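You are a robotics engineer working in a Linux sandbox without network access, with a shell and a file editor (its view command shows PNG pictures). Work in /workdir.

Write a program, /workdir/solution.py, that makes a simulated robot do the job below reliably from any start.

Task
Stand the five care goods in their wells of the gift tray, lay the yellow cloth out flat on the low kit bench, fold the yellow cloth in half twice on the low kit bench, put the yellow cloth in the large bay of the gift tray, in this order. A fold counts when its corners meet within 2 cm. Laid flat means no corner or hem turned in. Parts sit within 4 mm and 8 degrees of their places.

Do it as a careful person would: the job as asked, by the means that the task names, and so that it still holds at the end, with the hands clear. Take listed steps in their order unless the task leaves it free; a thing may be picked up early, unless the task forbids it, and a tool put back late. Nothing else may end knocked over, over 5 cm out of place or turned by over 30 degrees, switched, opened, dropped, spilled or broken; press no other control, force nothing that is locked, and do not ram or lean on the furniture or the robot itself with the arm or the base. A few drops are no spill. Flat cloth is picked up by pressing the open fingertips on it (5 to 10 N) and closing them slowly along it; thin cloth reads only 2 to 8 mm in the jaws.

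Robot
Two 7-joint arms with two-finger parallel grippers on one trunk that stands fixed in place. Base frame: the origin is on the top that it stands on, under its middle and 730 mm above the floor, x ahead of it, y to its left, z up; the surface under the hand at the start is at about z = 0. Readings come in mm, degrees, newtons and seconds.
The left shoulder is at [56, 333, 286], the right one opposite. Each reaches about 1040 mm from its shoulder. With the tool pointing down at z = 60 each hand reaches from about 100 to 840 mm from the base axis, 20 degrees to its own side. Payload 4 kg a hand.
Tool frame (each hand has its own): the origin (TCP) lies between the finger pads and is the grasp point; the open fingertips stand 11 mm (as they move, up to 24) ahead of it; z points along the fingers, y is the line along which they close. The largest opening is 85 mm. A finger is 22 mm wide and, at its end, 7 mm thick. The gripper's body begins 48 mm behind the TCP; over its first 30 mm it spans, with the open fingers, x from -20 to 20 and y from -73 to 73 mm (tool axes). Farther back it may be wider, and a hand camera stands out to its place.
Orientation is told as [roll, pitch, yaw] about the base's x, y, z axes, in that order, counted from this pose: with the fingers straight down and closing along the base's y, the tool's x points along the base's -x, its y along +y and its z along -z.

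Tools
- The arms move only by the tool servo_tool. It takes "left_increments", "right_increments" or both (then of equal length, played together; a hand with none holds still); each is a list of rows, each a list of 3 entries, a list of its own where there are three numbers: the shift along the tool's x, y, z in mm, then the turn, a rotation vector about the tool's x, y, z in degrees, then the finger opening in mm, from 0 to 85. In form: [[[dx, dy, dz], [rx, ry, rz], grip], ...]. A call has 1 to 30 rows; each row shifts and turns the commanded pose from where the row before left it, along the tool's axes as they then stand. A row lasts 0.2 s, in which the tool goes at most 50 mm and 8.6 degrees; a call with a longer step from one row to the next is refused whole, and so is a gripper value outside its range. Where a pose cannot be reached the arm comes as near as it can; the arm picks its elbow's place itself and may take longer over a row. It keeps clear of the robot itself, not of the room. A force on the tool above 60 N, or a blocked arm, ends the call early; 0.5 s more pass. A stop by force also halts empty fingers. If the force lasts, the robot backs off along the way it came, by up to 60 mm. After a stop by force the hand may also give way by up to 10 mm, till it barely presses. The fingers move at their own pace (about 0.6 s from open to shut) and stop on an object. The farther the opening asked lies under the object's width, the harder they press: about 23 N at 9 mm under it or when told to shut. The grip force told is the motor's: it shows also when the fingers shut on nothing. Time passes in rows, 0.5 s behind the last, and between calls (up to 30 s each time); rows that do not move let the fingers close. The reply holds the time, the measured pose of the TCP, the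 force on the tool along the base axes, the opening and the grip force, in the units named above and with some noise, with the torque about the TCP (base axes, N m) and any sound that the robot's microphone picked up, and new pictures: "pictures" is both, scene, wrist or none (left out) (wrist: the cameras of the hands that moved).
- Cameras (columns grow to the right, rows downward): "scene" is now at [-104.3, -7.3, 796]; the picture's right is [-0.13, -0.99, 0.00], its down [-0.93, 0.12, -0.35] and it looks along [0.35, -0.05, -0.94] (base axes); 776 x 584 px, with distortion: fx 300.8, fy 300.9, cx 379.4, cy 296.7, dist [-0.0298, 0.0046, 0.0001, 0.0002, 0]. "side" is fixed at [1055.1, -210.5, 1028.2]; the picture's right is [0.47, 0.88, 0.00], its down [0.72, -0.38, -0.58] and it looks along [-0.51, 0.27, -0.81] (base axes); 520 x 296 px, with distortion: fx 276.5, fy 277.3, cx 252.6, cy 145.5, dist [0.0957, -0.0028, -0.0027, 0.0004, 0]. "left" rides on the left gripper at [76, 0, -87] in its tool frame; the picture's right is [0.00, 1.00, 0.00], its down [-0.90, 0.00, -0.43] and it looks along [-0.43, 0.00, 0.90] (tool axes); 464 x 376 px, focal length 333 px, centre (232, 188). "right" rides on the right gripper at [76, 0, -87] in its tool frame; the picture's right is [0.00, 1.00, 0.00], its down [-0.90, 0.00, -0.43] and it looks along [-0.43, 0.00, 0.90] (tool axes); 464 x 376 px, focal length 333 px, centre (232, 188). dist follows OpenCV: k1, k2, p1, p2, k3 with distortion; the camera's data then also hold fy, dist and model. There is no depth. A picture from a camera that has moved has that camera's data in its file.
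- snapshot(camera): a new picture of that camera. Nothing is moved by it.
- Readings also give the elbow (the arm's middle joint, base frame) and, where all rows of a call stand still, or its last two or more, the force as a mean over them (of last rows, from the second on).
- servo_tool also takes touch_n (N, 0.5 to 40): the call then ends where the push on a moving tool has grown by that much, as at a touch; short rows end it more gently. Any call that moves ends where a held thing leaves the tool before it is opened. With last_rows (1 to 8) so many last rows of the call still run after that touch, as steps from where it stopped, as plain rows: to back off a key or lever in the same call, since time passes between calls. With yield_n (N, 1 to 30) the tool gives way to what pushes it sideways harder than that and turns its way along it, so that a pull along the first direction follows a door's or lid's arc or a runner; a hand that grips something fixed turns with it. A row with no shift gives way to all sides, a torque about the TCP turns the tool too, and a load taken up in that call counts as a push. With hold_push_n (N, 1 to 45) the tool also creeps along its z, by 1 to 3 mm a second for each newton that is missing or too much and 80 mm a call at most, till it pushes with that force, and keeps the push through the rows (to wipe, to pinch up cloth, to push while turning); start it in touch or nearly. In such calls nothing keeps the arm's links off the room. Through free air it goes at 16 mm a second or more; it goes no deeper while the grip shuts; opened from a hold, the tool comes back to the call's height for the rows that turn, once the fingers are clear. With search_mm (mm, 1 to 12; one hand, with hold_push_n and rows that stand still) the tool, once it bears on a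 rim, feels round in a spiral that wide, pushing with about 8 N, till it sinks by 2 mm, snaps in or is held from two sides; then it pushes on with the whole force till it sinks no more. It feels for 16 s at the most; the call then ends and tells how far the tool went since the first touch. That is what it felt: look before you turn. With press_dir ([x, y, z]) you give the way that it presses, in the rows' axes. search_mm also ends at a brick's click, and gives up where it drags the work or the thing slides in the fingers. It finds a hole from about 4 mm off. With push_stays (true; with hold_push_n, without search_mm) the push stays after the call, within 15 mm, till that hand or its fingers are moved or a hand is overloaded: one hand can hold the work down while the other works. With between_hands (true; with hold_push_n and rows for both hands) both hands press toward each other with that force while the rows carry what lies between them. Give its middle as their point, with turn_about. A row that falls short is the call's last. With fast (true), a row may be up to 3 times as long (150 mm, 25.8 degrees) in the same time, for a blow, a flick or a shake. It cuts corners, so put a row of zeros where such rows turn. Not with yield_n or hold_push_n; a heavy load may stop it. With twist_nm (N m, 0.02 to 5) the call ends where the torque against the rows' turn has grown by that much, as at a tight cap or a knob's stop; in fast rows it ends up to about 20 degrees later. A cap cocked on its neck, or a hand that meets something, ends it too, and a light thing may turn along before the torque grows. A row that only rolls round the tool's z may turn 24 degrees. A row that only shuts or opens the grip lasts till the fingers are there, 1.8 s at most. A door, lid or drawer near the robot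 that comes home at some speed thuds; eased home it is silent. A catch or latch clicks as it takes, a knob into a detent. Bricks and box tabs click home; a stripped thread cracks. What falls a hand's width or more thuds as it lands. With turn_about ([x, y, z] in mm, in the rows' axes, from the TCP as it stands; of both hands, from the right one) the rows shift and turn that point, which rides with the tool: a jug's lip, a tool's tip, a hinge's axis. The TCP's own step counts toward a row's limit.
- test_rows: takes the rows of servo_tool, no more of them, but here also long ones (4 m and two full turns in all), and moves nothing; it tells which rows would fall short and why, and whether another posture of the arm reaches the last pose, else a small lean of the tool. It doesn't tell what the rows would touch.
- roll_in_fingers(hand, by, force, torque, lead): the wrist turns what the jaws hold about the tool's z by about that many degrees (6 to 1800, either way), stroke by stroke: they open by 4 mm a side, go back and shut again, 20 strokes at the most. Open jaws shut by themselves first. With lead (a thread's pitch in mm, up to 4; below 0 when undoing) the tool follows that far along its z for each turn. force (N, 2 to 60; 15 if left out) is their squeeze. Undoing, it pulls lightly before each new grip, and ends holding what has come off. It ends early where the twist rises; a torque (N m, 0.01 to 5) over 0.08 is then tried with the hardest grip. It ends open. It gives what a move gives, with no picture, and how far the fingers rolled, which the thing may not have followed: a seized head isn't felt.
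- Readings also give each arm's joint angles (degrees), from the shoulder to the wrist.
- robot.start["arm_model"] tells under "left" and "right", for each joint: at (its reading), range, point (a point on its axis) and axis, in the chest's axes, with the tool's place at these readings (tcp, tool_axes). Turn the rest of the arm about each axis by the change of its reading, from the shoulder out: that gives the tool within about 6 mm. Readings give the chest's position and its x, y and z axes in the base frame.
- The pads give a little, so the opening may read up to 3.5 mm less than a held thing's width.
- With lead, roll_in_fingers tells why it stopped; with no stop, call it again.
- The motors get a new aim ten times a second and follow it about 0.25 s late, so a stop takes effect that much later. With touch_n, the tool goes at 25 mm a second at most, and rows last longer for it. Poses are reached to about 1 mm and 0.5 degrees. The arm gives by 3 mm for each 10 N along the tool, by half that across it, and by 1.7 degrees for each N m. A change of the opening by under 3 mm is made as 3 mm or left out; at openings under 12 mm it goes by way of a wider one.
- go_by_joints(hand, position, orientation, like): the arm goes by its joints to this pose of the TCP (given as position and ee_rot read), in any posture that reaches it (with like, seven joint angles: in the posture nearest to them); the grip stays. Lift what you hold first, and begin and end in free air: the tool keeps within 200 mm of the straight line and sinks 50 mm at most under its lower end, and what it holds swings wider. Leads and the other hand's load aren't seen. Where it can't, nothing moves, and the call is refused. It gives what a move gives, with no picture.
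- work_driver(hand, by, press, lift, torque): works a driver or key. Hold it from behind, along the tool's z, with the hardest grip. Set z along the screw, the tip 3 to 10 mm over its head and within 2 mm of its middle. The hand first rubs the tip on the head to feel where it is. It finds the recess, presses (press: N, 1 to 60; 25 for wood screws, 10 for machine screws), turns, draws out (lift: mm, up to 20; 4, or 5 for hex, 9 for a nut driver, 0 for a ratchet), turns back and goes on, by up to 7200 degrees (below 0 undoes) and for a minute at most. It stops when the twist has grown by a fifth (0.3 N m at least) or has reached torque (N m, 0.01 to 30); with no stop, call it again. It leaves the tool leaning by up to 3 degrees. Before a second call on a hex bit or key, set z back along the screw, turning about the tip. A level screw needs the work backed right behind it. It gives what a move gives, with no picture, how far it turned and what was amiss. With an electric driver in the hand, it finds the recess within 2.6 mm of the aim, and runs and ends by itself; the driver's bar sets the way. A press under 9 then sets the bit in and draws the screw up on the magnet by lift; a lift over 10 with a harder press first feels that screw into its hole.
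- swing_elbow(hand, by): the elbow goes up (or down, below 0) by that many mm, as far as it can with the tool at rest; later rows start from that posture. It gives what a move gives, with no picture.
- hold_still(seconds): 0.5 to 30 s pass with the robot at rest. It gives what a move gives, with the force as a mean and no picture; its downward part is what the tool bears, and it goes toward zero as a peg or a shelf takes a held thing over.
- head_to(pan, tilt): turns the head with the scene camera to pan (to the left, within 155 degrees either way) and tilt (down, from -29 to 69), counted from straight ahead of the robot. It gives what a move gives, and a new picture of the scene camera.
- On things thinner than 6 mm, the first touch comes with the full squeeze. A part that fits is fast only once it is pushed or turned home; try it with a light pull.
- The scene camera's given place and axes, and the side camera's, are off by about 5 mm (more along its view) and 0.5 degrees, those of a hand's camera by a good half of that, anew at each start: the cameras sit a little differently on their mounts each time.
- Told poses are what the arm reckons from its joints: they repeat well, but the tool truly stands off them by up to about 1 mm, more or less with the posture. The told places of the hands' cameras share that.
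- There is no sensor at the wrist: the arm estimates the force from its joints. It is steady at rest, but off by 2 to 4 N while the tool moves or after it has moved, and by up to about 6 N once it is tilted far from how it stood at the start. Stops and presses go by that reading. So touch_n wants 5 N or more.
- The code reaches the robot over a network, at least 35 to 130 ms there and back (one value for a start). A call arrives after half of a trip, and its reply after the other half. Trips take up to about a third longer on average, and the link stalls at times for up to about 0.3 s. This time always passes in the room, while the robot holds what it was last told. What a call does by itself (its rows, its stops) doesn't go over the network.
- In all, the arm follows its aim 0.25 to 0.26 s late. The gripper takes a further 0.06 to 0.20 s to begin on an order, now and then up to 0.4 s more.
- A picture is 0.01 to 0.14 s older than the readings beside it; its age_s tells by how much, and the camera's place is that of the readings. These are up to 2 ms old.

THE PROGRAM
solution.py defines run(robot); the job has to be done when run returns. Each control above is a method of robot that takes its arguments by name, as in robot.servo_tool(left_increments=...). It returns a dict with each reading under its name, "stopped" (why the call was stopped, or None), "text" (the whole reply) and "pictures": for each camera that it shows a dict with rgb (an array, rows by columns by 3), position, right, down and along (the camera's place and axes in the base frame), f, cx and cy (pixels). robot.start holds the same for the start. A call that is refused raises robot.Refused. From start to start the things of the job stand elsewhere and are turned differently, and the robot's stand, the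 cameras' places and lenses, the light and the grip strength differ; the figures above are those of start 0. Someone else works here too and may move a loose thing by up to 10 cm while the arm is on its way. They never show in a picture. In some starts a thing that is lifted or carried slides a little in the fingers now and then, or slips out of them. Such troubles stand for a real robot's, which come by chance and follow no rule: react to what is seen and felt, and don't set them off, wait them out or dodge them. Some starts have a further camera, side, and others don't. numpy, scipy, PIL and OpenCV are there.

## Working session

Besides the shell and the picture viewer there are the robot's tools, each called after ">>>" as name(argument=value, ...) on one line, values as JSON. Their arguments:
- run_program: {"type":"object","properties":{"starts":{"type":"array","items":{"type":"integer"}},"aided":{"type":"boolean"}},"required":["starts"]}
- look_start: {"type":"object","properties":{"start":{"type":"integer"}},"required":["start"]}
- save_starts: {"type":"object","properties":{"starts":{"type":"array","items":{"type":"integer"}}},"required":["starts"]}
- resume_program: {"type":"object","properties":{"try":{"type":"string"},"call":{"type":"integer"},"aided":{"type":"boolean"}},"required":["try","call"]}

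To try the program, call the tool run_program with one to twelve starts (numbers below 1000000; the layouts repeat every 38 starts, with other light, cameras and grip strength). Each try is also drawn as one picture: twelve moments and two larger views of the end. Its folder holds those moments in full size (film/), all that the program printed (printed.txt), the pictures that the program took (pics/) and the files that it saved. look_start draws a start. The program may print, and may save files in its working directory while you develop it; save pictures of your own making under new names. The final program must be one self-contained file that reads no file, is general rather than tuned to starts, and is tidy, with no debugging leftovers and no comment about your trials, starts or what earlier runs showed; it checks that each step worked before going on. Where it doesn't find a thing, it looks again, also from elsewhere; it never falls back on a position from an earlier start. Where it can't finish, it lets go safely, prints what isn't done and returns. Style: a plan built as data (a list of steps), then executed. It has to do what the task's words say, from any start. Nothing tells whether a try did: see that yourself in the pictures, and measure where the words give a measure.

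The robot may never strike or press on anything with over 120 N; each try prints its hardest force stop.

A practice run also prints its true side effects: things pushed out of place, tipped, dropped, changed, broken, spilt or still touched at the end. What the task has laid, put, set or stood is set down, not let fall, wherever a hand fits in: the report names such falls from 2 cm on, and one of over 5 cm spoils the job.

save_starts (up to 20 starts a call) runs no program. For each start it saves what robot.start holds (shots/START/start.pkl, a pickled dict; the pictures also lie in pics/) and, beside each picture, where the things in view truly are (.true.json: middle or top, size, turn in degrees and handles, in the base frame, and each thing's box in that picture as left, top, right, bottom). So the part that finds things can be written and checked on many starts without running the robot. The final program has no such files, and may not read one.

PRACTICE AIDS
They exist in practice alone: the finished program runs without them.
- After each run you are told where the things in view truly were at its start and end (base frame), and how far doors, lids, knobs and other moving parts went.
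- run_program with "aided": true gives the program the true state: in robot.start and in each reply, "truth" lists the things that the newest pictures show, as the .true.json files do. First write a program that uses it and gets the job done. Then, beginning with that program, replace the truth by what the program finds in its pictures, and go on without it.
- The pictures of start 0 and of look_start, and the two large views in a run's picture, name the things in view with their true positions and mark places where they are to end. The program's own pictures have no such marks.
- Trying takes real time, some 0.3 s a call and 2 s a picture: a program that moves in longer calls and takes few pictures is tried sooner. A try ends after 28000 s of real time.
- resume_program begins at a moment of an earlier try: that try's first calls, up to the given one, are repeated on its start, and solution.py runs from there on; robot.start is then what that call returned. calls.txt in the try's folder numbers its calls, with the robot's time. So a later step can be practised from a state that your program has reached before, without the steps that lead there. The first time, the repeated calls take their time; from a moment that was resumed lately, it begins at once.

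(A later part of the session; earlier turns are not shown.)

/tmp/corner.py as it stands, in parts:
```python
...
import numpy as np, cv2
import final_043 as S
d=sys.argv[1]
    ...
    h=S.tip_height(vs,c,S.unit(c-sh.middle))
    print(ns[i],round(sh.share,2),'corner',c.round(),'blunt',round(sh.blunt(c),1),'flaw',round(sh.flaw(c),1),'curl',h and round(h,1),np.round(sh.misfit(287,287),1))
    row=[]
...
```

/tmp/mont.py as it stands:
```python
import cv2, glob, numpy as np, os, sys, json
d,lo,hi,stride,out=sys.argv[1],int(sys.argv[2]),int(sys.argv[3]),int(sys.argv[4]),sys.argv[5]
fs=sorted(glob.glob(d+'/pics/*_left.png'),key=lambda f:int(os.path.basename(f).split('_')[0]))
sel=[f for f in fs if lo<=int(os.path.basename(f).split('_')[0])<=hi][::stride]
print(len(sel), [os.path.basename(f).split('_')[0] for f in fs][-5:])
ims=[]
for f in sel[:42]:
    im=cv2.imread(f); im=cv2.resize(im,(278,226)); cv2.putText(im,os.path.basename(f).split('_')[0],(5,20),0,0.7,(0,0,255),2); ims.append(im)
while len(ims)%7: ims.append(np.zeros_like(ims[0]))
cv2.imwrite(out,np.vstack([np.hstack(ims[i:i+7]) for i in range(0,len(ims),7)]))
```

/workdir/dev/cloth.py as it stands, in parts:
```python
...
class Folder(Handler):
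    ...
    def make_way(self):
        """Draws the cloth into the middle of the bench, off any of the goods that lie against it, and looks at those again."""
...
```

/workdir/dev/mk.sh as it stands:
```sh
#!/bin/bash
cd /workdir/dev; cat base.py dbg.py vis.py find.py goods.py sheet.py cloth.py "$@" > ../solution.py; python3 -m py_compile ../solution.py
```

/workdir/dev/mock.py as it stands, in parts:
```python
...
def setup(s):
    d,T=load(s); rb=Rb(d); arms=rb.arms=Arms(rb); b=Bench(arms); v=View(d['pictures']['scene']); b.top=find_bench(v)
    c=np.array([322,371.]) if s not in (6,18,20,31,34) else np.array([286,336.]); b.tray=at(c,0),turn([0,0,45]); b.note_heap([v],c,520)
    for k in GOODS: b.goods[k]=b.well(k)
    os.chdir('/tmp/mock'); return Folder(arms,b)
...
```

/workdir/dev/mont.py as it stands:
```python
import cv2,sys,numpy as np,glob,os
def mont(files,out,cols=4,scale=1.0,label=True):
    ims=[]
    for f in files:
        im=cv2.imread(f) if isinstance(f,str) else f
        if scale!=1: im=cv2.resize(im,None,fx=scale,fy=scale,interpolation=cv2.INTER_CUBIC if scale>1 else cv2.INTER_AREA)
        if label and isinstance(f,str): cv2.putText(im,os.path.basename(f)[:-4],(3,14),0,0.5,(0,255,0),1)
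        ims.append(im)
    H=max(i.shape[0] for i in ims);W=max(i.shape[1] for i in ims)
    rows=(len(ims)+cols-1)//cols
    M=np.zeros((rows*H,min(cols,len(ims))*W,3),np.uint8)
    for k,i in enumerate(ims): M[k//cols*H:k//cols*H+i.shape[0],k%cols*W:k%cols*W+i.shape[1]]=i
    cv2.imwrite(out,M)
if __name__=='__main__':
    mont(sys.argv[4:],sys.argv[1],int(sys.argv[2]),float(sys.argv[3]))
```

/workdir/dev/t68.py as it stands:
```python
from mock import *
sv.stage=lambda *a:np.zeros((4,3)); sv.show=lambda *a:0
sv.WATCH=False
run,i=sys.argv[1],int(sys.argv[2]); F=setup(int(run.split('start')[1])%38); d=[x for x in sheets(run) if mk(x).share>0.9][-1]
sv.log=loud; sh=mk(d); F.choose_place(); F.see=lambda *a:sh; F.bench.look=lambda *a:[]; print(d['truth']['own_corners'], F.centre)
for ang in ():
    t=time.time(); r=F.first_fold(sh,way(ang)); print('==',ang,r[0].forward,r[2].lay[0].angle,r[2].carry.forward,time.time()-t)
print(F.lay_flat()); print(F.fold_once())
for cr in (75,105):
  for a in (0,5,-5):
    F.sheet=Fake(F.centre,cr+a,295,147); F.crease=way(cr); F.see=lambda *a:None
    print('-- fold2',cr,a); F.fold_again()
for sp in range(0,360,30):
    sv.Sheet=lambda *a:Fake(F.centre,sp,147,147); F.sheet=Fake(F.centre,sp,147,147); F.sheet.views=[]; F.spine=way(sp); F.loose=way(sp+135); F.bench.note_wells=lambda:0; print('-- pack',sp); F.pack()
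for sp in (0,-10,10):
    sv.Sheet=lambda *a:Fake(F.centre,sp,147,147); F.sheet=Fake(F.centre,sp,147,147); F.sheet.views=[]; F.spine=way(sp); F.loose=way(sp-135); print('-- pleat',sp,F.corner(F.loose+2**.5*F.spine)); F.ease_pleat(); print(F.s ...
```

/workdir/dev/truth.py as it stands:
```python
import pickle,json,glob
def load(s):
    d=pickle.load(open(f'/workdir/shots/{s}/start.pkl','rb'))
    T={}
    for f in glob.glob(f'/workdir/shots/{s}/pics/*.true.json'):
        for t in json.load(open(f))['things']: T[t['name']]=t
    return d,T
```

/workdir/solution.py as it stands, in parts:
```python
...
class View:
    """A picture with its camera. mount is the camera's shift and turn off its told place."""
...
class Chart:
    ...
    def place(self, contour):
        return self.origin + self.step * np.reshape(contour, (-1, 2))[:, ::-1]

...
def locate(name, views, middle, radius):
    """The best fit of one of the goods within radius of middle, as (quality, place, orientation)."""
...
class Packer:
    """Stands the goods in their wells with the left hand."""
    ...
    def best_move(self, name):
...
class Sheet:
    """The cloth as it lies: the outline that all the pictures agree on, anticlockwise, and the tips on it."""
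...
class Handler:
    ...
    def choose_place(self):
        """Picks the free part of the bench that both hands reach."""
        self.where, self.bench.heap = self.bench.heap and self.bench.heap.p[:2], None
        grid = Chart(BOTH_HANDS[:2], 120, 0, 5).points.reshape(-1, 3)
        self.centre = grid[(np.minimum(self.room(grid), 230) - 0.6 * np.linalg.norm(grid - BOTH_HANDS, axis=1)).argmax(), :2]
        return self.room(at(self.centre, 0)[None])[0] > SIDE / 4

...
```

```bash
cd /workdir/dev; export OMP_NUM_THREADS=1; ./mk.sh main.py; cat mock.py | head -50; python3 t68.py 040_start77 2 | tail -8 | cut -c1-200; python3 fin.py ../solution.py; cp ../solution.py final_044.py; sed -i 's/import final_043 as S/import final_044 as S/; s/np.round(sh.misfit(287,287),1))/"shade",round(sh.shade(c),2))/' /tmp/corner.py; cd ..; python3 /tmp/corner.py runs/043_start1012 209 783
```

```text
import os; os.makedirs('/tmp/mock',exist_ok=True)
from sv import *
import sv,time
from truth import load
class Rb:
    class Refused(Exception): pass
    def __init__(s,d): s.start=d; s.now=dict(d); s.now['stopped']=None; s.now['pictures']={}
    def servo_tool(s,touch_n=None,**k):
        n=s.now=dict(s.now)
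        for h in HANDS:
            rows=k.get(h+'_increments')
            if not rows: continue
            p,R=np.array(n[h+'_position'],float),rpy(*n[h+'_ee_rot']); n['clock']+=.2*len(rows)/(1+('left_increments' in k and 'right_increments' in k))
            for d,r,g in rows:
                assert np.linalg.norm(d)<=(150 if k.get('fast') else 50) and np.linalg.norm(r)<=8.6 and 0<=g<=85,(d,r,g)
                p=p+R@d; R=R@turn(r); p[2]=max(p[2],24)
            n[h+'_position']=p.tolist(); n[h+'_ee_rot']=Rotation.from_matrix(R@DOWN).as_euler('xyz',degrees=True).tolist(); n[h+'_gripper_width']=max(g,3)
            j=list(n[h+'_joint angles']); j[6]=s.arms.posture(h,p,R).roll*SIGN[h]; n[h+'_joint angles']=j
        return n
def setup(s):
    d,T=load(s); rb=Rb(d); arms=rb.arms=Arms(rb); b=Bench(arms); v=View(d['pictures']['scene']); b.top=find_bench(v)
    c=np.array([322,371.]) if s not in (6,18,20,31,34) else np.array([286,336.]); b.tray=at(c,0),turn([0,0,45]); b.note_heap([v],c,520)
    for k in GOODS: b.goods[k]=b.well(k)
    os.chdir('/tmp/mock'); return Folder(arms,b)
def loud(*a):
    if not a[0].startswith(('   tip','   aim','   touch','   shut')): print(*[np.round(x,1) if isinstance(x,(float,np.ndarray)) else x for x in a])
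class Fake:
    def __init__(s,c,a,l,w): s.corners=np.array([c+way(a)*x*w/2+way(a+90)*y*l/2 for x,y in ((1,1),(-1,1),(-1,-1),(1,-1))]); s.middle=c
    def misfit(s,*a): return 0,0,0
    def flaw(s,c): return 20
  plan ['left'] -10 -10 0.0
[ 0.98480775 -0.17364818] [-0.81915204 -0.57357644]
-- pleat 10 [ 480.1465109  -104.62022879]
  PLEAT
  plan 1500.0 [['left'], 10, 10, 0.0, 150]
 HOLD 1 [[451.0, -35.0]]
  plan ['left'] 10 10 0.0
[0.98480775 0.17364818] [-0.57357644 -0.81915204]
LEFT log(         c = np.log(level + 4) + 0.22 * (level / 255) ** 4
LEFT log(         fit = cv2.filter2D(counts, -1, np.log(1 + 30 * usual), borderType=cv2.BORDER_CONSTANT) - (grid ** 2).sum(-1) / 0.2 ** 2
LEFT log(         grain = np.log(view.rgb[..., :2].sum(-1) + 8)
unused def run
undefined set()
2016 lines; longest 136 over 130: 22
209 0.9 corner [ 542. -185.] blunt 23.9 flaw 3.6 curl None shade 0.8
231 0.93 corner [ 459. -225.] blunt 21.0 flaw 9.4 curl 5.2 shade 0.82
249 0.71 corner [374. 142.] blunt 1.9 flaw 6.6 curl -1.7 shade 0.98
271 0.95 corner [ 556. -146.] blunt 22.0 flaw 14.9 curl 12.8 shade 0.97
286 0.88 corner [ 605. -171.] blunt 19.2 flaw 15.9 curl None shade 0.99
289 0.88 corner [ 605. -170.] blunt 21.2 flaw 15.6 curl 13.0 shade 0.98
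304 0.88 corner [ 605. -174.] blunt 22.9 flaw 46.5 curl 4.6 shade 0.99
325 0.92 corner [ 464. -224.] blunt 22.9 flaw 10.1 curl 2.7 shade 1.01
344 0.7 corner [381. 143.] blunt 5.2 flaw 7.9 curl 1.8 shade 0.97
366 0.94 corner [ 557. -163.] blunt 22.2 flaw 6.9 curl 3.6 shade 0.77
383 0.93 corner [ 554. -156.] blunt 23.5 flaw 14.6 curl 2.8 shade 0.83
400 0.71 corner [ 467. -222.] blunt 1.4 flaw 21.2 curl 1.4 shade 1.0
421 0.95 corner [ 461. -231.] blunt 20.0 flaw 8.6 curl 5.2 shade 1.0
442 0.95 corner [ 451. -227.] blunt 19.5 flaw 7.7 curl 4.6 shade 0.99
460 0.71 corner [583. -61.] blunt 12.0 flaw 24.1 curl -3.9 shade 0.99
481 0.95 corner [ 557. -161.] blunt 21.1 flaw 11.9 curl 1.4 shade 0.82
502 0.95 corner [ 456. -226.] blunt 20.6 flaw 7.8 curl 4.6 shade 0.83
519 0.72 corner [ 427. -216.] blunt 4.7 flaw 26.5 curl -1.5 shade 0.98
540 0.95 corner [ 561. -136.] blunt 20.1 flaw 11.3 curl 8.6 shade 0.99
555 0.94 corner [ 558. -139.] blunt 20.3 flaw 6.3 curl 1.1 shade 0.99
576 0.93 corner [ 558. -156.] blunt 20.8 flaw 7.2 curl 6.8 shade 0.99
591 0.91 corner [ 558. -157.] blunt 23.9 flaw 6.9 curl 3.6 shade 0.99
612 0.94 corner [ 458. -230.] blunt 21.7 flaw 6.2 curl 2.5 shade 1.0
629 0.72 corner [582. -62.] blunt 12.9 flaw 26.7 curl -6.2 shade 0.98
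650 0.94 corner [ 557. -150.] blunt 22.9 flaw 13.4 curl 2.8 shade 0.82
671 0.95 corner [ 553. -166.] blunt 21.8 flaw 11.3 curl 1.8 shade 0.8
688 0.71 corner [323. 102.] blunt 1.0 flaw 29.2 curl -4.9 shade 1.0
708 0.95 corner [ 451. -227.] blunt 21.7 flaw 8.4 curl 5.0 shade 1.0
729 0.96 corner [ 563. -144.] blunt 20.5 flaw 23.6 curl 8.6 shade 0.99
744 0.95 corner [ 559. -145.] blunt 21.8 flaw 19.8 curl 0.1 shade 0.99
761 0.72 corner [ 465. -220.] blunt 3.9 flaw 8.8 curl -3.8 shade 0.99
781 0.92 corner [367. 169.] blunt 18.1 flaw 12.3 curl -4.3 shade 1.07
```

```bash
cd /workdir/dev; export OMP_NUM_THREADS=1; ./mk.sh main.py; cat > t92.py <<'E'
from mock import *
import json
sv.stage=lambda *a:np.zeros((4,3)); sv.show=lambda *a:0; sv.WATCH=False
d='/workdir/runs/043_start1030'
def view(n):
    j=json.load(open(f'{d}/pics/{n:03d}_left.json')); j['rgb']=cv2.imread(f'{d}/pics/{n:03d}_left.png')[...,::-1].copy()
    ax=np.array([j['right'],j['down'],j['along']]); T=np.array([[0,1,0],[-0.903,0,-0.43],[-0.43,0,0.903]])
    R=ax.T@T; p=np.array(j['position'])-R@[76,0,-87]
    return View(j,None,(p,R,85))
F=setup(4); b=F.bench; sv.log=loud
A=[view(n) for n in (141,142,143)]; B=[view(n) for n in (151,152,153)]
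q=locate('bottle',A,b.heap.p,250); print(q[0],q[1]); b.goods['bottle']=q[1],q[2]
P=Packer(F.arms,b); m=P.best_move('bottle'); print('before',m and m.goal)
def aim(vs): v=vs[1]; return (v.eye-v.axes[2]*v.eye[2]/v.axes[2][2])[:2]
seq=[Sheet(A,aim(A)),Sheet(B,aim(B))]; F.see=lambda *a:seq.pop(0); b.inspect=lambda p:print('inspect',p)
print(F.make_way(), b.heap.p); m=P.best_move('bottle'); print('after',m and (m.goal,m.place[0]))
print(F.choose_place(),F.where,F.centre)
E
python3 t92.py | cut -c1-200; python3 fin.py ../solution.py | tail -2; cmp ../solution.py final_044.py; python3 -c "
import ast;ast.parse(open('/workdir/solution.py').read())"
```

```text
0.2669817799817335 [594.5764086  312.9844105   18.39347868]
before None
 HOLD 1 [[657.0, 476.0], [473.0, 216.0], [373.0, 15.0], [357.0, -126.0], [424.0, -207.0]]
  plan tow left [ 92.3 279.6]
inspect [594.5764086  312.9844105   18.39347868]
True [406.31680639 -86.96259416  12.        ]
after ('stand', array([523.52543264, 216.07290424,  56.97020561]))
True [406.31680639 -86.96259416] [395. -45.]
undefined set()
2016 lines; longest 136 over 130: 22
```

>>> run_program(starts=[2001,2004,2007,2010,2013,2016,2019,2022,2025,2028,2031,2034])

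```text
start 2001: the program ran to its end; ended at 637 s after 223 calls; force stops 0; side effects: none; picture: runs/044_start2001/film.png
truly, at the start (base frame, mm): tin of table wax middle [475.0, 505.0, 22.0], turned -94.0 degrees; small oil bottle middle [468.0, 621.0, 51.0], turned 78.0 degrees; turned wax dauber middle [343.0, 611.0, 36.0], turned -62.0 degrees; blue filler stick middle [390.0, 477.0, 20.0], turned -80.0 degrees; red rubbing block middle [391.0, 687.0, 20.0], turned 81.0 degrees; yellow cloth middle [647.0, 441.0, 18.0], its own corners [[737.0, 504.0, 4.0], [605.0, 481.0, 1.0], [588.0, 437.0, 26.0], [730.0, 386.0, 5.0]], 23% lying open; low kit bench top [304.0, 92.0, 0.0], turned -135.0 degrees; large bay of the gift tray top [297.0, 396.0, 6.0], turned -135.0 degrees; care goods board middle [445.0, 576.0, 10.0], turned -139.0 degrees; gift tray middle [322.0, 371.0, 13.0], turned -135.0 degrees
truly, at the end (base frame, mm): tin of table wax middle [441.0, 347.0, 19.0], turned -33.0 degrees; small oil bottle middle [407.0, 313.0, 48.0], turned -79.0 degrees; turned wax dauber middle [379.0, 285.0, 33.0], turned -102.0 degrees; blue filler stick middle [359.0, 264.0, 30.0], turned 12.0 degrees; red rubbing block middle [339.0, 244.0, 21.0], turned -135.0 degrees; yellow cloth middle [302.0, 394.0, 9.0], its own corners [[311.0, 297.0, 7.0], [307.0, 299.0, 7.0], [305.0, 292.0, 8.0], [307.0, 295.0, 12.0]], 27% lying open; low kit bench top [304.0, 92.0, 0.0], turned -135.0 degrees; large bay of the gift tray top [297.0, 396.0, 6.0], turned -135.0 degrees; care goods board middle [445.0, 576.0, 10.0], turned -139.0 degrees; gift tray middle [322.0, 371.0, 13.0], turned -135.0 degrees; rough oak board middle [42.0, -651.0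, 61.0], turned 45.0 degrees
25 s: find the tray: done
288 s: stand the goods in their wells: done
288 s: find room for the cloth: done
420 s: lay the cloth out flat: done
474 s: fold the cloth once: done
536 s: fold the cloth a second time: done
624 s: put the cloth in the large bay: done
632 s: see that the goods still stand in their wells: done
The job is done.

start 2004: the program ran to its end; ended at 683 s after 234 calls; force stops 0; side effects: none; picture: runs/044_start2004/film.png
truly, at the start (base frame, mm): tin of table wax middle [414.0, 491.0, 22.0], turned -126.0 degrees; small oil bottle middle [568.0, 660.0, 17.0], turned -47.0 degrees; turned wax dauber middle [335.0, 617.0, 36.0], turned 37.0 degrees; blue filler stick middle [468.0, 576.0, 33.0], turned 7.0 degrees; red rubbing block middle [453.0, 670.0, 24.0], turned 170.0 degrees; yellow cloth middle [587.0, 429.0, 16.0], its own corners [[659.0, 483.0, 2.0], [541.0, 481.0, 1.0], [499.0, 391.0, 1.0], [708.0, 408.0, 4.0]], 32% lying open; low kit bench top [304.0, 92.0, 0.0], turned -135.0 degrees; large bay of the gift tray top [297.0, 396.0, 6.0], turned -135.0 degrees; care goods board middle [435.0, 583.0, 10.0], turned -135.0 degrees; gift tray middle [322.0, 371.0, 13.0], turned -135.0 degrees
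truly, at the end (base frame, mm): tin of table wax middle [442.0, 349.0, 19.0], turned -93.0 degrees; small oil bottle middle [407.0, 314.0, 48.0], turned 86.0 degrees; turned wax dauber middle [379.0, 285.0, 33.0], turned -144.0 degrees; blue filler stick middle [360.0, 265.0, 30.0], turned -120.0 degrees; red rubbing block middle [339.0, 246.0, 21.0], turned 45.0 degrees; yellow cloth middle [299.0, 399.0, 9.0], its own corners [[299.0, 300.0, 7.0], [294.0, 305.0, 9.0], [292.0, 299.0, 12.0], [296.0, 304.0, 12.0]], 26% lying open; low kit bench top [304.0, 92.0, 0.0], turned -135.0 degrees; large bay of the gift tray top [298.0, 396.0, 6.0], turned -135.0 degrees; care goods board middle [435.0, 583.0, 10.0], turned -135.0 degrees; gift tray middle [322.0, 372.0, 13.0], turned -135.0 degrees; rough oak board middle [42.0, -651.0, 61.0], turned 45.0 degrees
25 s: find the tray: done
328 s: stand the goods in their wells: done
328 s: find room for the cloth: done
460 s: lay the cloth out flat: done
508 s: fold the cloth once: done
579 s: fold the cloth a second time: done
670 s: put the cloth in the large bay: done
678 s: see that the goods still stand in their wells: done
The job is done.

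start 2007: the program ran to its end; ended at 909 s after 305 calls; force stops 0; side effects: none; picture: runs/044_start2007/film.png
truly, at the start (base frame, mm): tin of table wax middle [454.0, 462.0, 22.0], turned -129.0 degrees; small oil bottle middle [514.0, 579.0, 51.0], turned -65.0 degrees; turned wax dauber middle [399.0, 526.0, 36.0], turned -176.0 degrees; blue filler stick middle [389.0, 691.0, 24.0], turned -140.0 degrees; red rubbing block middle [355.0, 624.0, 21.0], turned -85.0 degrees; yellow cloth middle [642.0, 335.0, 18.0], its own corners [[720.0, 365.0, 7.0], [613.0, 392.0, 1.0], [532.0, 247.0, 1.0], [721.0, 298.0, 5.0]], 33% lying open; low kit bench top [269.0, 57.0, 0.0], turned -135.0 degrees; large bay of the gift tray top [262.0, 361.0, 6.0], turned -135.0 degrees; care goods board middle [434.0, 540.0, 10.0], turned -129.0 degrees; gift tray middle [286.0, 336.0, 13.0], turned -135.0 degrees
truly, at the end (base frame, mm): tin of table wax middle [407.0, 312.0, 19.0], turned 51.0 degrees; small oil bottle middle [372.0, 277.0, 48.0], turned 52.0 degrees; turned wax dauber middle [345.0, 250.0, 33.0], turned -101.0 degrees; blue filler stick middle [325.0, 229.0, 30.0], turned -43.0 degrees; red rubbing block middle [304.0, 210.0, 21.0], turned 44.0 degrees; yellow cloth middle [264.0, 359.0, 9.0], its own corners [[264.0, 263.0, 7.0], [264.0, 260.0, 8.0], [261.0, 258.0, 9.0], [260.0, 264.0, 15.0]], 26% lying open; low kit bench top [269.0, 57.0, 0.0], turned -135.0 degrees; large bay of the gift tray top [263.0, 361.0, 6.0], turned -135.0 degrees; care goods board middle [434.0, 540.0, 10.0], turned -129.0 degrees; gift tray middle [287.0, 336.0, 13.0], turned -135.0 degrees; rough oak board middle [7.0, -686.0, 61.0],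 turned 45.0 degrees
25 s: find the tray: done
335 s: stand the goods in their wells: done
335 s: find room for the cloth: done
682 s: lay the cloth out flat: done
729 s: fold the cloth once: done
802 s: fold the cloth a second time: done
898 s: put the cloth in the large bay: done
906 s: see that the goods still stand in their wells: done
The job is done.

start 2010: the program ran to its end; ended at 600 s after 206 calls; force stops 0; side effects: none; picture: runs/044_start2010/film.png
truly, at the start (base frame, mm): tin of table wax middle [438.0, 505.0, 22.0], turned -71.0 degrees; small oil bottle middle [548.0, 545.0, 42.0], turned -18.0 degrees; turned wax dauber middle [399.0, 641.0, 36.0], turned -50.0 degrees; blue filler stick middle [465.0, 626.0, 24.0], turned 84.0 degrees; red rubbing block middle [337.0, 497.0, 24.0], turned 141.0 degrees; yellow cloth middle [619.0, 377.0, 17.0], its own corners [[707.0, 420.0, 2.0], [581.0, 444.0, 1.0], [527.0, 357.0, 5.0], [726.0, 321.0, 5.0]], 32% lying open; low kit bench top [269.0, 57.0, 0.0], turned -135.0 degrees; large bay of the gift tray top [262.0, 361.0, 6.0], turned -135.0 degrees; care goods board middle [400.0, 548.0, 10.0], turned -135.0 degrees; gift tray middle [286.0, 336.0, 13.0], turned -135.0 degrees
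truly, at the end (base frame, mm): tin of table wax middle [405.0, 311.0, 19.0], turned -122.0 degrees; small oil bottle middle [372.0, 277.0, 48.0], turned -141.0 degrees; turned wax dauber middle [344.0, 250.0, 33.0], turned -143.0 degrees; blue filler stick middle [323.0, 228.0, 30.0], turned -92.0 degrees; red rubbing block middle [304.0, 209.0, 21.0], turned 45.0 degrees; yellow cloth middle [265.0, 361.0, 8.0], its own corners [[269.0, 263.0, 7.0], [264.0, 264.0, 9.0], [264.0, 260.0, 10.0], [267.0, 266.0, 13.0]], 26% lying open; low kit bench top [269.0, 57.0, 0.0], turned -135.0 degrees; large bay of the gift tray top [262.0, 361.0, 6.0], turned -135.0 degrees; care goods board middle [400.0, 548.0, 10.0], turned -135.0 degrees; gift tray middle [287.0, 336.0, 13.0], turned -135.0 degrees; rough oak board middle [7.0, -686.0, 61.0], turned 45.0 degrees
26 s: find the tray: done
258 s: stand the goods in their wells: done
258 s: find room for the cloth: done
379 s: lay the cloth out flat: done
432 s: fold the cloth once: done
492 s: fold the cloth a second time: done
589 s: put the cloth in the large bay: done
597 s: see that the goods still stand in their wells: done
The job is done.

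start 2013: the program ran to its end; ended at 676 s after 227 calls; force stops 0; side effects: none; picture: runs/044_start2013/film.png
truly, at the start (base frame, mm): tin of table wax middle [432.0, 492.0, 22.0], turned -139.0 degrees; small oil bottle middle [456.0, 593.0, 51.0], turned 39.0 degrees; turned wax dauber middle [362.0, 642.0, 36.0], turned 179.0 degrees; blue filler stick middle [508.0, 659.0, 24.0], turned 13.0 degrees; red rubbing block middle [526.0, 506.0, 21.0], turned -96.0 degrees; yellow cloth middle [644.0, 404.0, 15.0], its own corners [[708.0, 464.0, 4.0], [596.0, 466.0, 1.0], [607.0, 391.0, 37.0], [762.0, 391.0, 4.0]], 28% lying open; low kit bench top [304.0, 92.0, 0.0], turned -135.0 degrees; large bay of the gift tray top [297.0, 396.0, 6.0], turned -135.0 degrees; care goods board middle [426.0, 572.0, 10.0], turned -139.0 degrees; gift tray middle [322.0, 371.0, 13.0], turned -135.0 degrees
truly, at the end (base frame, mm): tin of table wax middle [442.0, 347.0, 19.0], turned 46.0 degrees; small oil bottle middle [408.0, 313.0, 48.0], turned 146.0 degrees; turned wax dauber middle [380.0, 286.0, 33.0], turned 139.0 degrees; blue filler stick middle [359.0, 266.0, 30.0], turned -103.0 degrees; red rubbing block middle [339.0, 245.0, 21.0], turned 45.0 degrees; yellow cloth middle [301.0, 395.0, 9.0], its own corners [[313.0, 302.0, 7.0], [301.0, 303.0, 8.0], [299.0, 293.0, 9.0], [305.0, 299.0, 12.0]], 27% lying open; low kit bench top [304.0, 92.0, 0.0], turned -135.0 degrees; large bay of the gift tray top [297.0, 396.0, 6.0], turned -135.0 degrees; care goods board middle [426.0, 572.0, 10.0], turned -139.0 degrees; gift tray middle [322.0, 372.0, 13.0], turned -135.0 degrees; rough oak board middle [42.0, -651.0, 61.0],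 turned 45.0 degrees
26 s: find the tray: done
320 s: stand the goods in their wells: done
320 s: find room for the cloth: done
445 s: lay the cloth out flat: done
505 s: fold the cloth once: done
578 s: fold the cloth a second time: done
665 s: put the cloth in the large bay: done
672 s: see that the goods still stand in their wells: done
The job is done.

start 2016: the program ran to its end; ended at 2005 s after 715 calls; force stops 0; side effects: none; picture: runs/044_start2016/film.png
truly, at the start (base frame, mm): tin of table wax middle [483.0, 614.0, 22.0], turned -59.0 degrees; small oil bottle middle [509.0, 549.0, 51.0], turned 44.0 degrees; turned wax dauber middle [425.0, 481.0, 36.0], turned -36.0 degrees; blue filler stick middle [556.0, 608.0, 24.0], turned 62.0 degrees; red rubbing block middle [387.0, 658.0, 24.0], turned 146.0 degrees; yellow cloth middle [676.0, 375.0, 17.0], its own corners [[721.0, 432.0, 1.0], [618.0, 408.0, 1.0], [652.0, 315.0, 61.0], [770.0, 367.0, 2.0]], 29% lying open; low kit bench top [304.0, 92.0, 0.0], turned -135.0 degrees; large bay of the gift tray top [297.0, 396.0, 6.0], turned -135.0 degrees; care goods board middle [409.0, 581.0, 10.0], turned -137.0 degrees; gift tray middle [322.0, 371.0, 13.0], turned -135.0 degrees
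truly, at the end (base frame, mm): tin of table wax middle [441.0, 347.0, 19.0], turned -60.0 degrees; small oil bottle middle [405.0, 313.0, 48.0], turned 75.0 degrees; turned wax dauber middle [379.0, 285.0, 33.0], turned 148.0 degrees; blue filler stick middle [358.0, 265.0, 30.0], turned -153.0 degrees; red rubbing block middle [339.0, 245.0, 21.0], turned 45.0 degrees; yellow cloth middle [378.0, -38.0, 4.0], its own corners [[196.0, 59.0, 1.0], [286.0, -215.0, 7.0], [530.0, -141.0, 7.0], [468.0, 110.0, 10.0]], 87% lying open; low kit bench top [304.0, 92.0, 0.0], turned -135.0 degrees; large bay of the gift tray top [297.0, 396.0, 6.0], turned -135.0 degrees; care goods board middle [409.0, 581.0, 10.0], turned -137.0 degrees; gift tray middle [322.0, 371.0, 13.0], turned -135.0 degrees; rough oak board middle [42.0, -651.0, 61.0], turned 45.0 degrees
26 s: find the tray: done
269 s: stand the goods in their wells: done
269 s: find room for the cloth: done
784 s: lay the cloth out flat: done
837 s: fold the cloth once: done
912 s: fold the cloth a second time: failed
1235 s: lay the cloth out flat: done
1290 s: fold the cloth once: done
1362 s: fold the cloth a second time: failed
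1998 s: lay the cloth out flat: failed
Not done: lay the cloth out flat; fold the cloth once; fold the cloth a second time; put the cloth in the large bay; see that the goods still stand in their wells.

start 2019: the program ran to its end; ended at 659 s after 227 calls; force stops 0; side effects: none; picture: runs/044_start2019/film.png
truly, at the start (base frame, mm): tin of table wax middle [481.0, 463.0, 19.0], turned 117.0 degrees; small oil bottle middle [463.0, 719.0, 42.0], turned 158.0 degrees; turned wax dauber middle [472.0, 581.0, 36.0], turned 100.0 degrees; blue filler stick middle [370.0, 538.0, 33.0], turned 68.0 degrees; red rubbing block middle [509.0, 655.0, 15.0], turned -136.0 degrees; yellow cloth middle [671.0, 348.0, 14.0], its own corners [[759.0, 429.0, 1.0], [618.0, 421.0, 1.0], [557.0, 255.0, 2.0], [739.0, 310.0, 1.0]], 37% lying open; low kit bench top [304.0, 92.0, 0.0], turned -135.0 degrees; large bay of the gift tray top [297.0, 396.0, 6.0], turned -135.0 degrees; gift tray middle [322.0, 371.0, 13.0], turned -135.0 degrees; care goods board middle [436.0, 576.0, 10.0], turned -133.0 degrees
truly, at the end (base frame, mm): tin of table wax middle [440.0, 347.0, 19.0], turned 25.0 degrees; small oil bottle middle [407.0, 312.0, 48.0], turned -8.0 degrees; turned wax dauber middle [378.0, 284.0, 33.0], turned -136.0 degrees; blue filler stick middle [359.0, 264.0, 30.0], turned -13.0 degrees; red rubbing block middle [339.0, 245.0, 21.0], turned 45.0 degrees; yellow cloth middle [300.0, 393.0, 9.0], its own corners [[295.0, 291.0, 14.0], [299.0, 298.0, 13.0], [299.0, 296.0, 8.0], [294.0, 296.0, 11.0]], 26% lying open; low kit bench top [304.0, 92.0, 0.0], turned -135.0 degrees; large bay of the gift tray top [298.0, 395.0,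 6.0], turned -135.0 degrees; care goods board middle [436.0, 576.0, 10.0], turned -133.0 degrees; gift tray middle [323.0, 371.0, 13.0], turned -135.0 degrees; rough oak board middle [42.0, -651.0, 61.0], turned 45.0 degrees
25 s: find the tray: done
261 s: stand the goods in their wells: done
261 s: find room for the cloth: done
437 s: lay the cloth out flat: done
488 s: fold the cloth once: done
555 s: fold the cloth a second time: done
646 s: put the cloth in the large bay: done
654 s: see that the goods still stand in their wells: done
The job is done.

start 2022: the program ran to its end; ended at 816 s after 287 calls; force stops 0; side effects: none; picture: runs/044_start2022/film.png
truly, at the start (base frame, mm): tin of table wax middle [482.0, 532.0, 22.0], turned -146.0 degrees; small oil bottle middle [382.0, 530.0, 51.0], turned 75.0 degrees; turned wax dauber middle [368.0, 645.0, 36.0], turned -80.0 degrees; blue filler stick middle [575.0, 571.0, 8.0], turned 46.0 degrees; red rubbing block middle [468.0, 694.0, 21.0], turned -79.0 degrees; yellow cloth middle [688.0, 380.0, 17.0], its own corners [[747.0, 449.0, 1.0], [637.0, 427.0, 1.0], [683.0, 343.0, 40.0], [764.0, 339.0, 1.0]], 29% lying open; low kit bench top [304.0, 92.0, 0.0], turned -135.0 degrees; large bay of the gift tray top [297.0, 396.0, 6.0], turned -135.0 degrees; care goods board middle [429.0, 594.0, 10.0], turned -132.0 degrees; gift tray middle [322.0, 371.0, 13.0], turned -135.0 degrees
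truly, at the end (base frame, mm): tin of table wax middle [440.0, 347.0, 19.0], turned -109.0 degrees; small oil bottle middle [407.0, 312.0, 48.0], turned -127.0 degrees; turned wax dauber middle [380.0, 285.0, 33.0], turned 168.0 degrees; blue filler stick middle [486.0, 368.0, 8.0], turned -134.0 degrees; red rubbing block middle [340.0, 243.0, 21.0], turned 45.0 degrees; yellow cloth middle [302.0, 393.0, 9.0], its own corners [[295.0, 293.0, 13.0], [301.0, 298.0, 15.0], [308.0, 296.0, 9.0], [300.0, 296.0, 13.0]], 27% lying open; low kit bench top [304.0, 92.0, 0.0], turned -135.0 degrees; large bay of the gift tray top [298.0, 395.0, 6.0], turned -135.0 degrees; care goods board middle [429.0, 594.0, 10.0], turned -132.0 degrees; gift tray middle [323.0, 370.0, 13.0], turned -135.0 degrees; rough oak board middle [42.0, -651.0, 61.0], turned 45.0 degrees
25 s: find the tray: done
256 s: stand the goods in their wells: failed
323 s: stand the goods in their wells: failed
328 s: find room for the cloth: done
513 s: lay the cloth out flat: done
570 s: fold the cloth once: done
716 s: fold the cloth a second time: done
802 s: put the cloth in the large bay: done
811 s: see that the goods still stand in their wells: failed
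Not done: stand the goods in their wells; see that the goods still stand in their wells.

start 2025: the program ran to its end; ended at 1990 s after 691 calls; force stops 0; side effects: none; picture: runs/044_start2025/film.png
truly, at the start (base frame, mm): tin of table wax middle [544.0, 602.0, 21.0], turned -76.0 degrees; small oil bottle middle [286.0, 589.0, 42.0], turned 44.0 degrees; turned wax dauber middle [494.0, 670.0, 27.0], turned 132.0 degrees; blue filler stick middle [433.0, 541.0, 33.0], turned 154.0 degrees; red rubbing block middle [438.0, 695.0, 24.0], turned 125.0 degrees; yellow cloth middle [626.0, 427.0, 18.0], its own corners [[659.0, 501.0, 1.0], [552.0, 463.0, 1.0], [587.0, 336.0, 2.0], [724.0, 420.0, 3.0]], 28% lying open; low kit bench top [304.0, 92.0, 0.0], turned -135.0 degrees; large bay of the gift tray top [297.0, 396.0, 6.0], turned -135.0 degrees; care goods board middle [435.0, 583.0, 10.0], turned -135.0 degrees; gift tray middle [322.0, 371.0, 13.0], turned -135.0 degrees
truly, at the end (base frame, mm): tin of table wax middle [440.0, 346.0, 19.0], turned 88.0 degrees; small oil bottle middle [407.0, 313.0, 48.0], turned -117.0 degrees; turned wax dauber middle [379.0, 285.0, 33.0], turned -162.0 degrees; blue filler stick middle [358.0, 265.0, 30.0], turned 79.0 degrees; red rubbing block middle [338.0, 243.0, 21.0], turned -135.0 degrees; yellow cloth middle [298.0, 394.0, 10.0], its own corners [[296.0, 294.0, 10.0], [290.0, 304.0, 14.0], [299.0, 296.0, 7.0], [297.0, 297.0, 9.0]], 25% lying open; low kit bench top [304.0, 92.0, 0.0], turned -135.0 degrees; large bay of the gift tray top [297.0, 395.0, 6.0], turned -135.0 degrees; care goods board middle [435.0, 583.0, 10.0], turned -135.0 degrees; gift tray middle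 [322.0, 371.0, 13.0], turned -135.0 degrees; rough oak board middle [42.0, -651.0, 61.0], turned 45.0 degrees
25 s: find the tray: done
270 s: stand the goods in their wells: done
270 s: find room for the cloth: done
456 s: lay the cloth out flat: done
510 s: fold the cloth once: done
592 s: fold the cloth a second time: done
679 s: put the cloth in the large bay: failed
1139 s: lay the cloth out flat: done
1189 s: fold the cloth once: done
1257 s: fold the cloth a second time: done
1386 s: put the cloth in the large bay: failed
1761 s: lay the cloth out flat: done
1814 s: fold the cloth once: done
1886 s: fold the cloth a second time: done
1978 s: put the cloth in the large bay: done
1987 s: see that the goods still stand in their wells: done
The job is done.

start 2028: the program ran to its end; ended at 576 s after 185 calls; force stops 0; side effects: none; picture: runs/044_start2028/film.png
truly, at the start (base frame, mm): tin of table wax middle [557.0, 553.0, 22.0], turned -173.0 degrees; small oil bottle middle [480.0, 637.0, 51.0], turned 32.0 degrees; turned wax dauber middle [366.0, 563.0, 36.0], turned 142.0 degrees; blue filler stick middle [399.0, 597.0, 33.0], turned 3.0 degrees; red rubbing block middle [434.0, 700.0, 21.0], turned -158.0 degrees; yellow cloth middle [623.0, 375.0, 15.0], its own corners [[701.0, 450.0, 3.0], [584.0, 419.0, 1.0], [522.0, 288.0, 1.0], [747.0, 353.0, 3.0]], 35% lying open; low kit bench top [304.0, 92.0, 0.0], turned -135.0 degrees; large bay of the gift tray top [297.0, 396.0, 6.0], turned -135.0 degrees; care goods board middle [448.0, 566.0, 10.0], turned -142.0 degrees
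truly, at the end (base frame, mm): tin of table wax middle [441.0, 346.0, 19.0], turned -131.0 degrees; small oil bottle middle [407.0, 313.0, 48.0], turned -33.0 degrees; turned wax dauber middle [379.0, 284.0, 33.0], turned -110.0 degrees; blue filler stick middle [359.0, 264.0, 30.0], turned -47.0 degrees; red rubbing block middle [340.0, 244.0, 21.0], turned 45.0 degrees; yellow cloth middle [299.0, 394.0, 9.0], its own corners [[303.0, 294.0, 7.0], [300.0, 300.0, 8.0], [292.0, 294.0, 9.0], [297.0, 296.0, 12.0]], 26% lying open; low kit bench top [304.0, 92.0, 0.0], turned -135.0 degrees; large bay of the gift tray top [298.0, 395.0, 6.0], turned -135.0 degrees; care goods board middle [448.0, 566.0, 10.0], turned -142.0 degrees; gift tray middle [323.0, 370.0, 13.0], turned -135.0 degrees; rough oak board middle [42.0, -651.0, 61.0], turned 45.0 degrees
26 s: find the tray: done
263 s: stand the goods in their wells: done
263 s: find room for the cloth: done
341 s: lay the cloth out flat: done
396 s: fold the cloth once: done
474 s: fold the cloth a second time: done
562 s: put the cloth in the large bay: done
571 s: see that the goods still stand in their wells: done
The job is done.

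start 2031: the program ran to its end; ended at 948 s after 337 calls; force stops 0; side effects: none; picture: runs/044_start2031/film.png
truly, at the start (base frame, mm): tin of table wax middle [409.0, 514.0, 22.0], turned 29.0 degrees; small oil bottle middle [583.0, 581.0, 42.0], turned 27.0 degrees; turned wax dauber middle [505.0, 413.0, 14.0], turned 48.0 degrees; blue filler stick middle [464.0, 598.0, 33.0], turned -136.0 degrees; red rubbing block middle [542.0, 646.0, 13.0], turned 23.0 degrees; yellow cloth middle [634.0, 384.0, 16.0], its own corners [[715.0, 446.0, 1.0], [596.0, 433.0, 1.0], [519.0, 257.0, 1.0], [715.0, 322.0, 2.0]], 37% lying open; low kit bench top [304.0, 92.0, 0.0], turned -135.0 degrees; large bay of the gift tray top [297.0, 396.0, 6.0], turned -135.0 degrees; care goods board middle [437.0, 578.0, 10.0], turned -136.0 degrees; gift tray middle [322.0, 371.0, 13.0], turned -135.0 degrees
truly, at the end (base frame, mm): tin of table wax middle [442.0, 345.0, 19.0], turned 156.0 degrees; small oil bottle middle [408.0, 311.0, 48.0], turned 88.0 degrees; turned wax dauber middle [381.0, 283.0, 33.0], turned 23.0 degrees; blue filler stick middle [360.0, 263.0, 30.0], turned 106.0 degrees; red rubbing block middle [340.0, 243.0, 21.0], turned 45.0 degrees; yellow cloth middle [299.0, 392.0, 9.0], its own corners [[301.0, 293.0, 7.0], [298.0, 293.0, 7.0], [299.0, 292.0, 8.0], [297.0, 298.0, 17.0]], 27% lying open; low kit bench top [304.0, 92.0, 0.0], turned -135.0 degrees; large bay of the gift tray top [298.0, 394.0, 6.0], turned -135.0 degrees; care goods board middle [437.0, 578.0, 10.0], turned -136.0 degrees; gift tray middle [323.0, 369.0, 13.0], turned -135.0 degrees; rough oak board middle [42.0, -651.0, 61.0], turned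 45.0 degrees
25 s: find the tray: done
538 s: stand the goods in their wells: done
538 s: find room for the cloth: done
720 s: lay the cloth out flat: done
775 s: fold the cloth once: done
839 s: fold the cloth a second time: done
929 s: put the cloth in the large bay: done
938 s: see that the goods still stand in their wells: done
The job is done.

start 2034: the program ran to its end; ended at 1692 s after 582 calls; force stops 0; side effects: none; picture: runs/044_start2034/film.png
truly, at the start (base frame, mm): tin of table wax middle [430.0, 420.0, 20.0], turned -70.0 degrees; small oil bottle middle [399.0, 500.0, 51.0], turned 99.0 degrees; turned wax dauber middle [357.0, 606.0, 36.0], turned -53.0 degrees; blue filler stick middle [426.0, 572.0, 33.0], turned -137.0 degrees; red rubbing block middle [468.0, 625.0, 21.0], turned -59.0 degrees; yellow cloth middle [610.0, 325.0, 23.0], its own corners [[676.0, 389.0, 3.0], [554.0, 368.0, 1.0], [533.0, 292.0, 35.0], [700.0, 286.0, 3.0]], 21% lying open; low kit bench top [269.0, 57.0, 0.0], turned -135.0 degrees; large bay of the gift tray top [262.0, 361.0, 6.0], turned -135.0 degrees; care goods board middle [404.0, 548.0, 10.0], turned -133.0 degrees; gift tray middle [286.0, 336.0, 13.0], turned -135.0 degrees
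truly, at the end (base frame, mm): tin of table wax middle [405.0, 312.0, 19.0], turned 124.0 degrees; small oil bottle middle [371.0, 278.0, 48.0], turned -100.0 degrees; turned wax dauber middle [344.0, 250.0, 33.0], turned -98.0 degrees; blue filler stick middle [322.0, 229.0, 30.0], turned 4.0 degrees; red rubbing block middle [304.0, 209.0, 21.0], turned 45.0 degrees; yellow cloth middle [272.0, 373.0, 10.0], its own corners [[271.0, 280.0, 7.0], [262.0, 272.0, 9.0], [262.0, 274.0, 13.0], [269.0, 277.0, 13.0]], 26% lying open; low kit bench top [269.0, 57.0, 0.0], turned -135.0 degrees; large bay of the gift tray top [262.0, 361.0, 6.0], turned -135.0 degrees; care goods board middle [404.0, 548.0, 10.0], turned -133.0 degrees; gift tray middle [287.0, 336.0, 13.0], turned -135.0 degrees; rough oak board middle [7.0, -686.0, 61.0], turned 45.0 degrees
26 s: find the tray: done
293 s: stand the goods in their wells: done
293 s: find room for the cloth: done
427 s: lay the cloth out flat: done
495 s: fold the cloth once: failed
619 s: lay the cloth out flat: done
680 s: fold the cloth once: failed
941 s: lay the cloth out flat: done
1016 s: fold the cloth once: failed
1175 s: lay the cloth out flat: done
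1238 s: fold the cloth once: failed
1424 s: lay the cloth out flat: done
1491 s: fold the cloth once: done
1556 s: fold the cloth a second time: done
1680 s: put the cloth in the large bay: done
1689 s: see that the goods still stand in their wells: done
The job is done.
```

```bash
cd /workdir; python3 - <<'E'
import cv2, glob, numpy as np, os
d='runs/044_start2022'
print(open(d+'/calls.txt').read().split('\n')[85:135:3])
fs=sorted(glob.glob(d+'/pics/*_left.png'),key=lambda f:int(os.path.basename(f).split('_')[0]))
print([os.path.basename(f).split('_')[0] for f in fs])
E
python3 /tmp/mont.py runs/044_start2022 55 150 1 /tmp/b.png
```

```text
['86 249.6 s servo_tool', '89 259.7 s servo_tool', '92 270.9 s go_by_joints', '95 279.0 s servo_tool', '98 288.4 s servo_tool', '101 302.0 s servo_tool', '104 311.6 s servo_tool', '107 323.3 s servo_tool', '110 337.6 s servo_tool', '113 351.0 s servo_tool', '116 355.5 s servo_tool', '119 362.9 s servo_tool', '122 372.5 s servo_tool', '125 377.8 s servo_tool', '128 383.3 s servo_tool', '131 393.3 s servo_tool', '134 403.4 s servo_tool']
['000', '002', '004', '006', '007', '009', '010', '012', '013', '015', '016', '018', '020', '021', '023', '032', '038', '039', '041', '043', '044', '046', '052', '059', '060', '062', '063', '065', '066', '072', '079', '080', '081', '083', '084', '085', '093', '099', '100', '101', '102', '104', '105', '111', '114', '115', '117', '118', '125', '126', '127', '135', '136', '137', '138', '139', '141', '143', '144', '146', '166', '167', '168', '188', '189', '190', '204', '205', '206', '215', '216', '217', '218', '219', '221', '236', '237', '238', '265', '266', '267', '276', '277', '278', '304', '305', '306', '307', '308', '321', '322', '323', '332', '333', '334', '335', '337']
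37 ['332', '333', '334', '335', '337']
```

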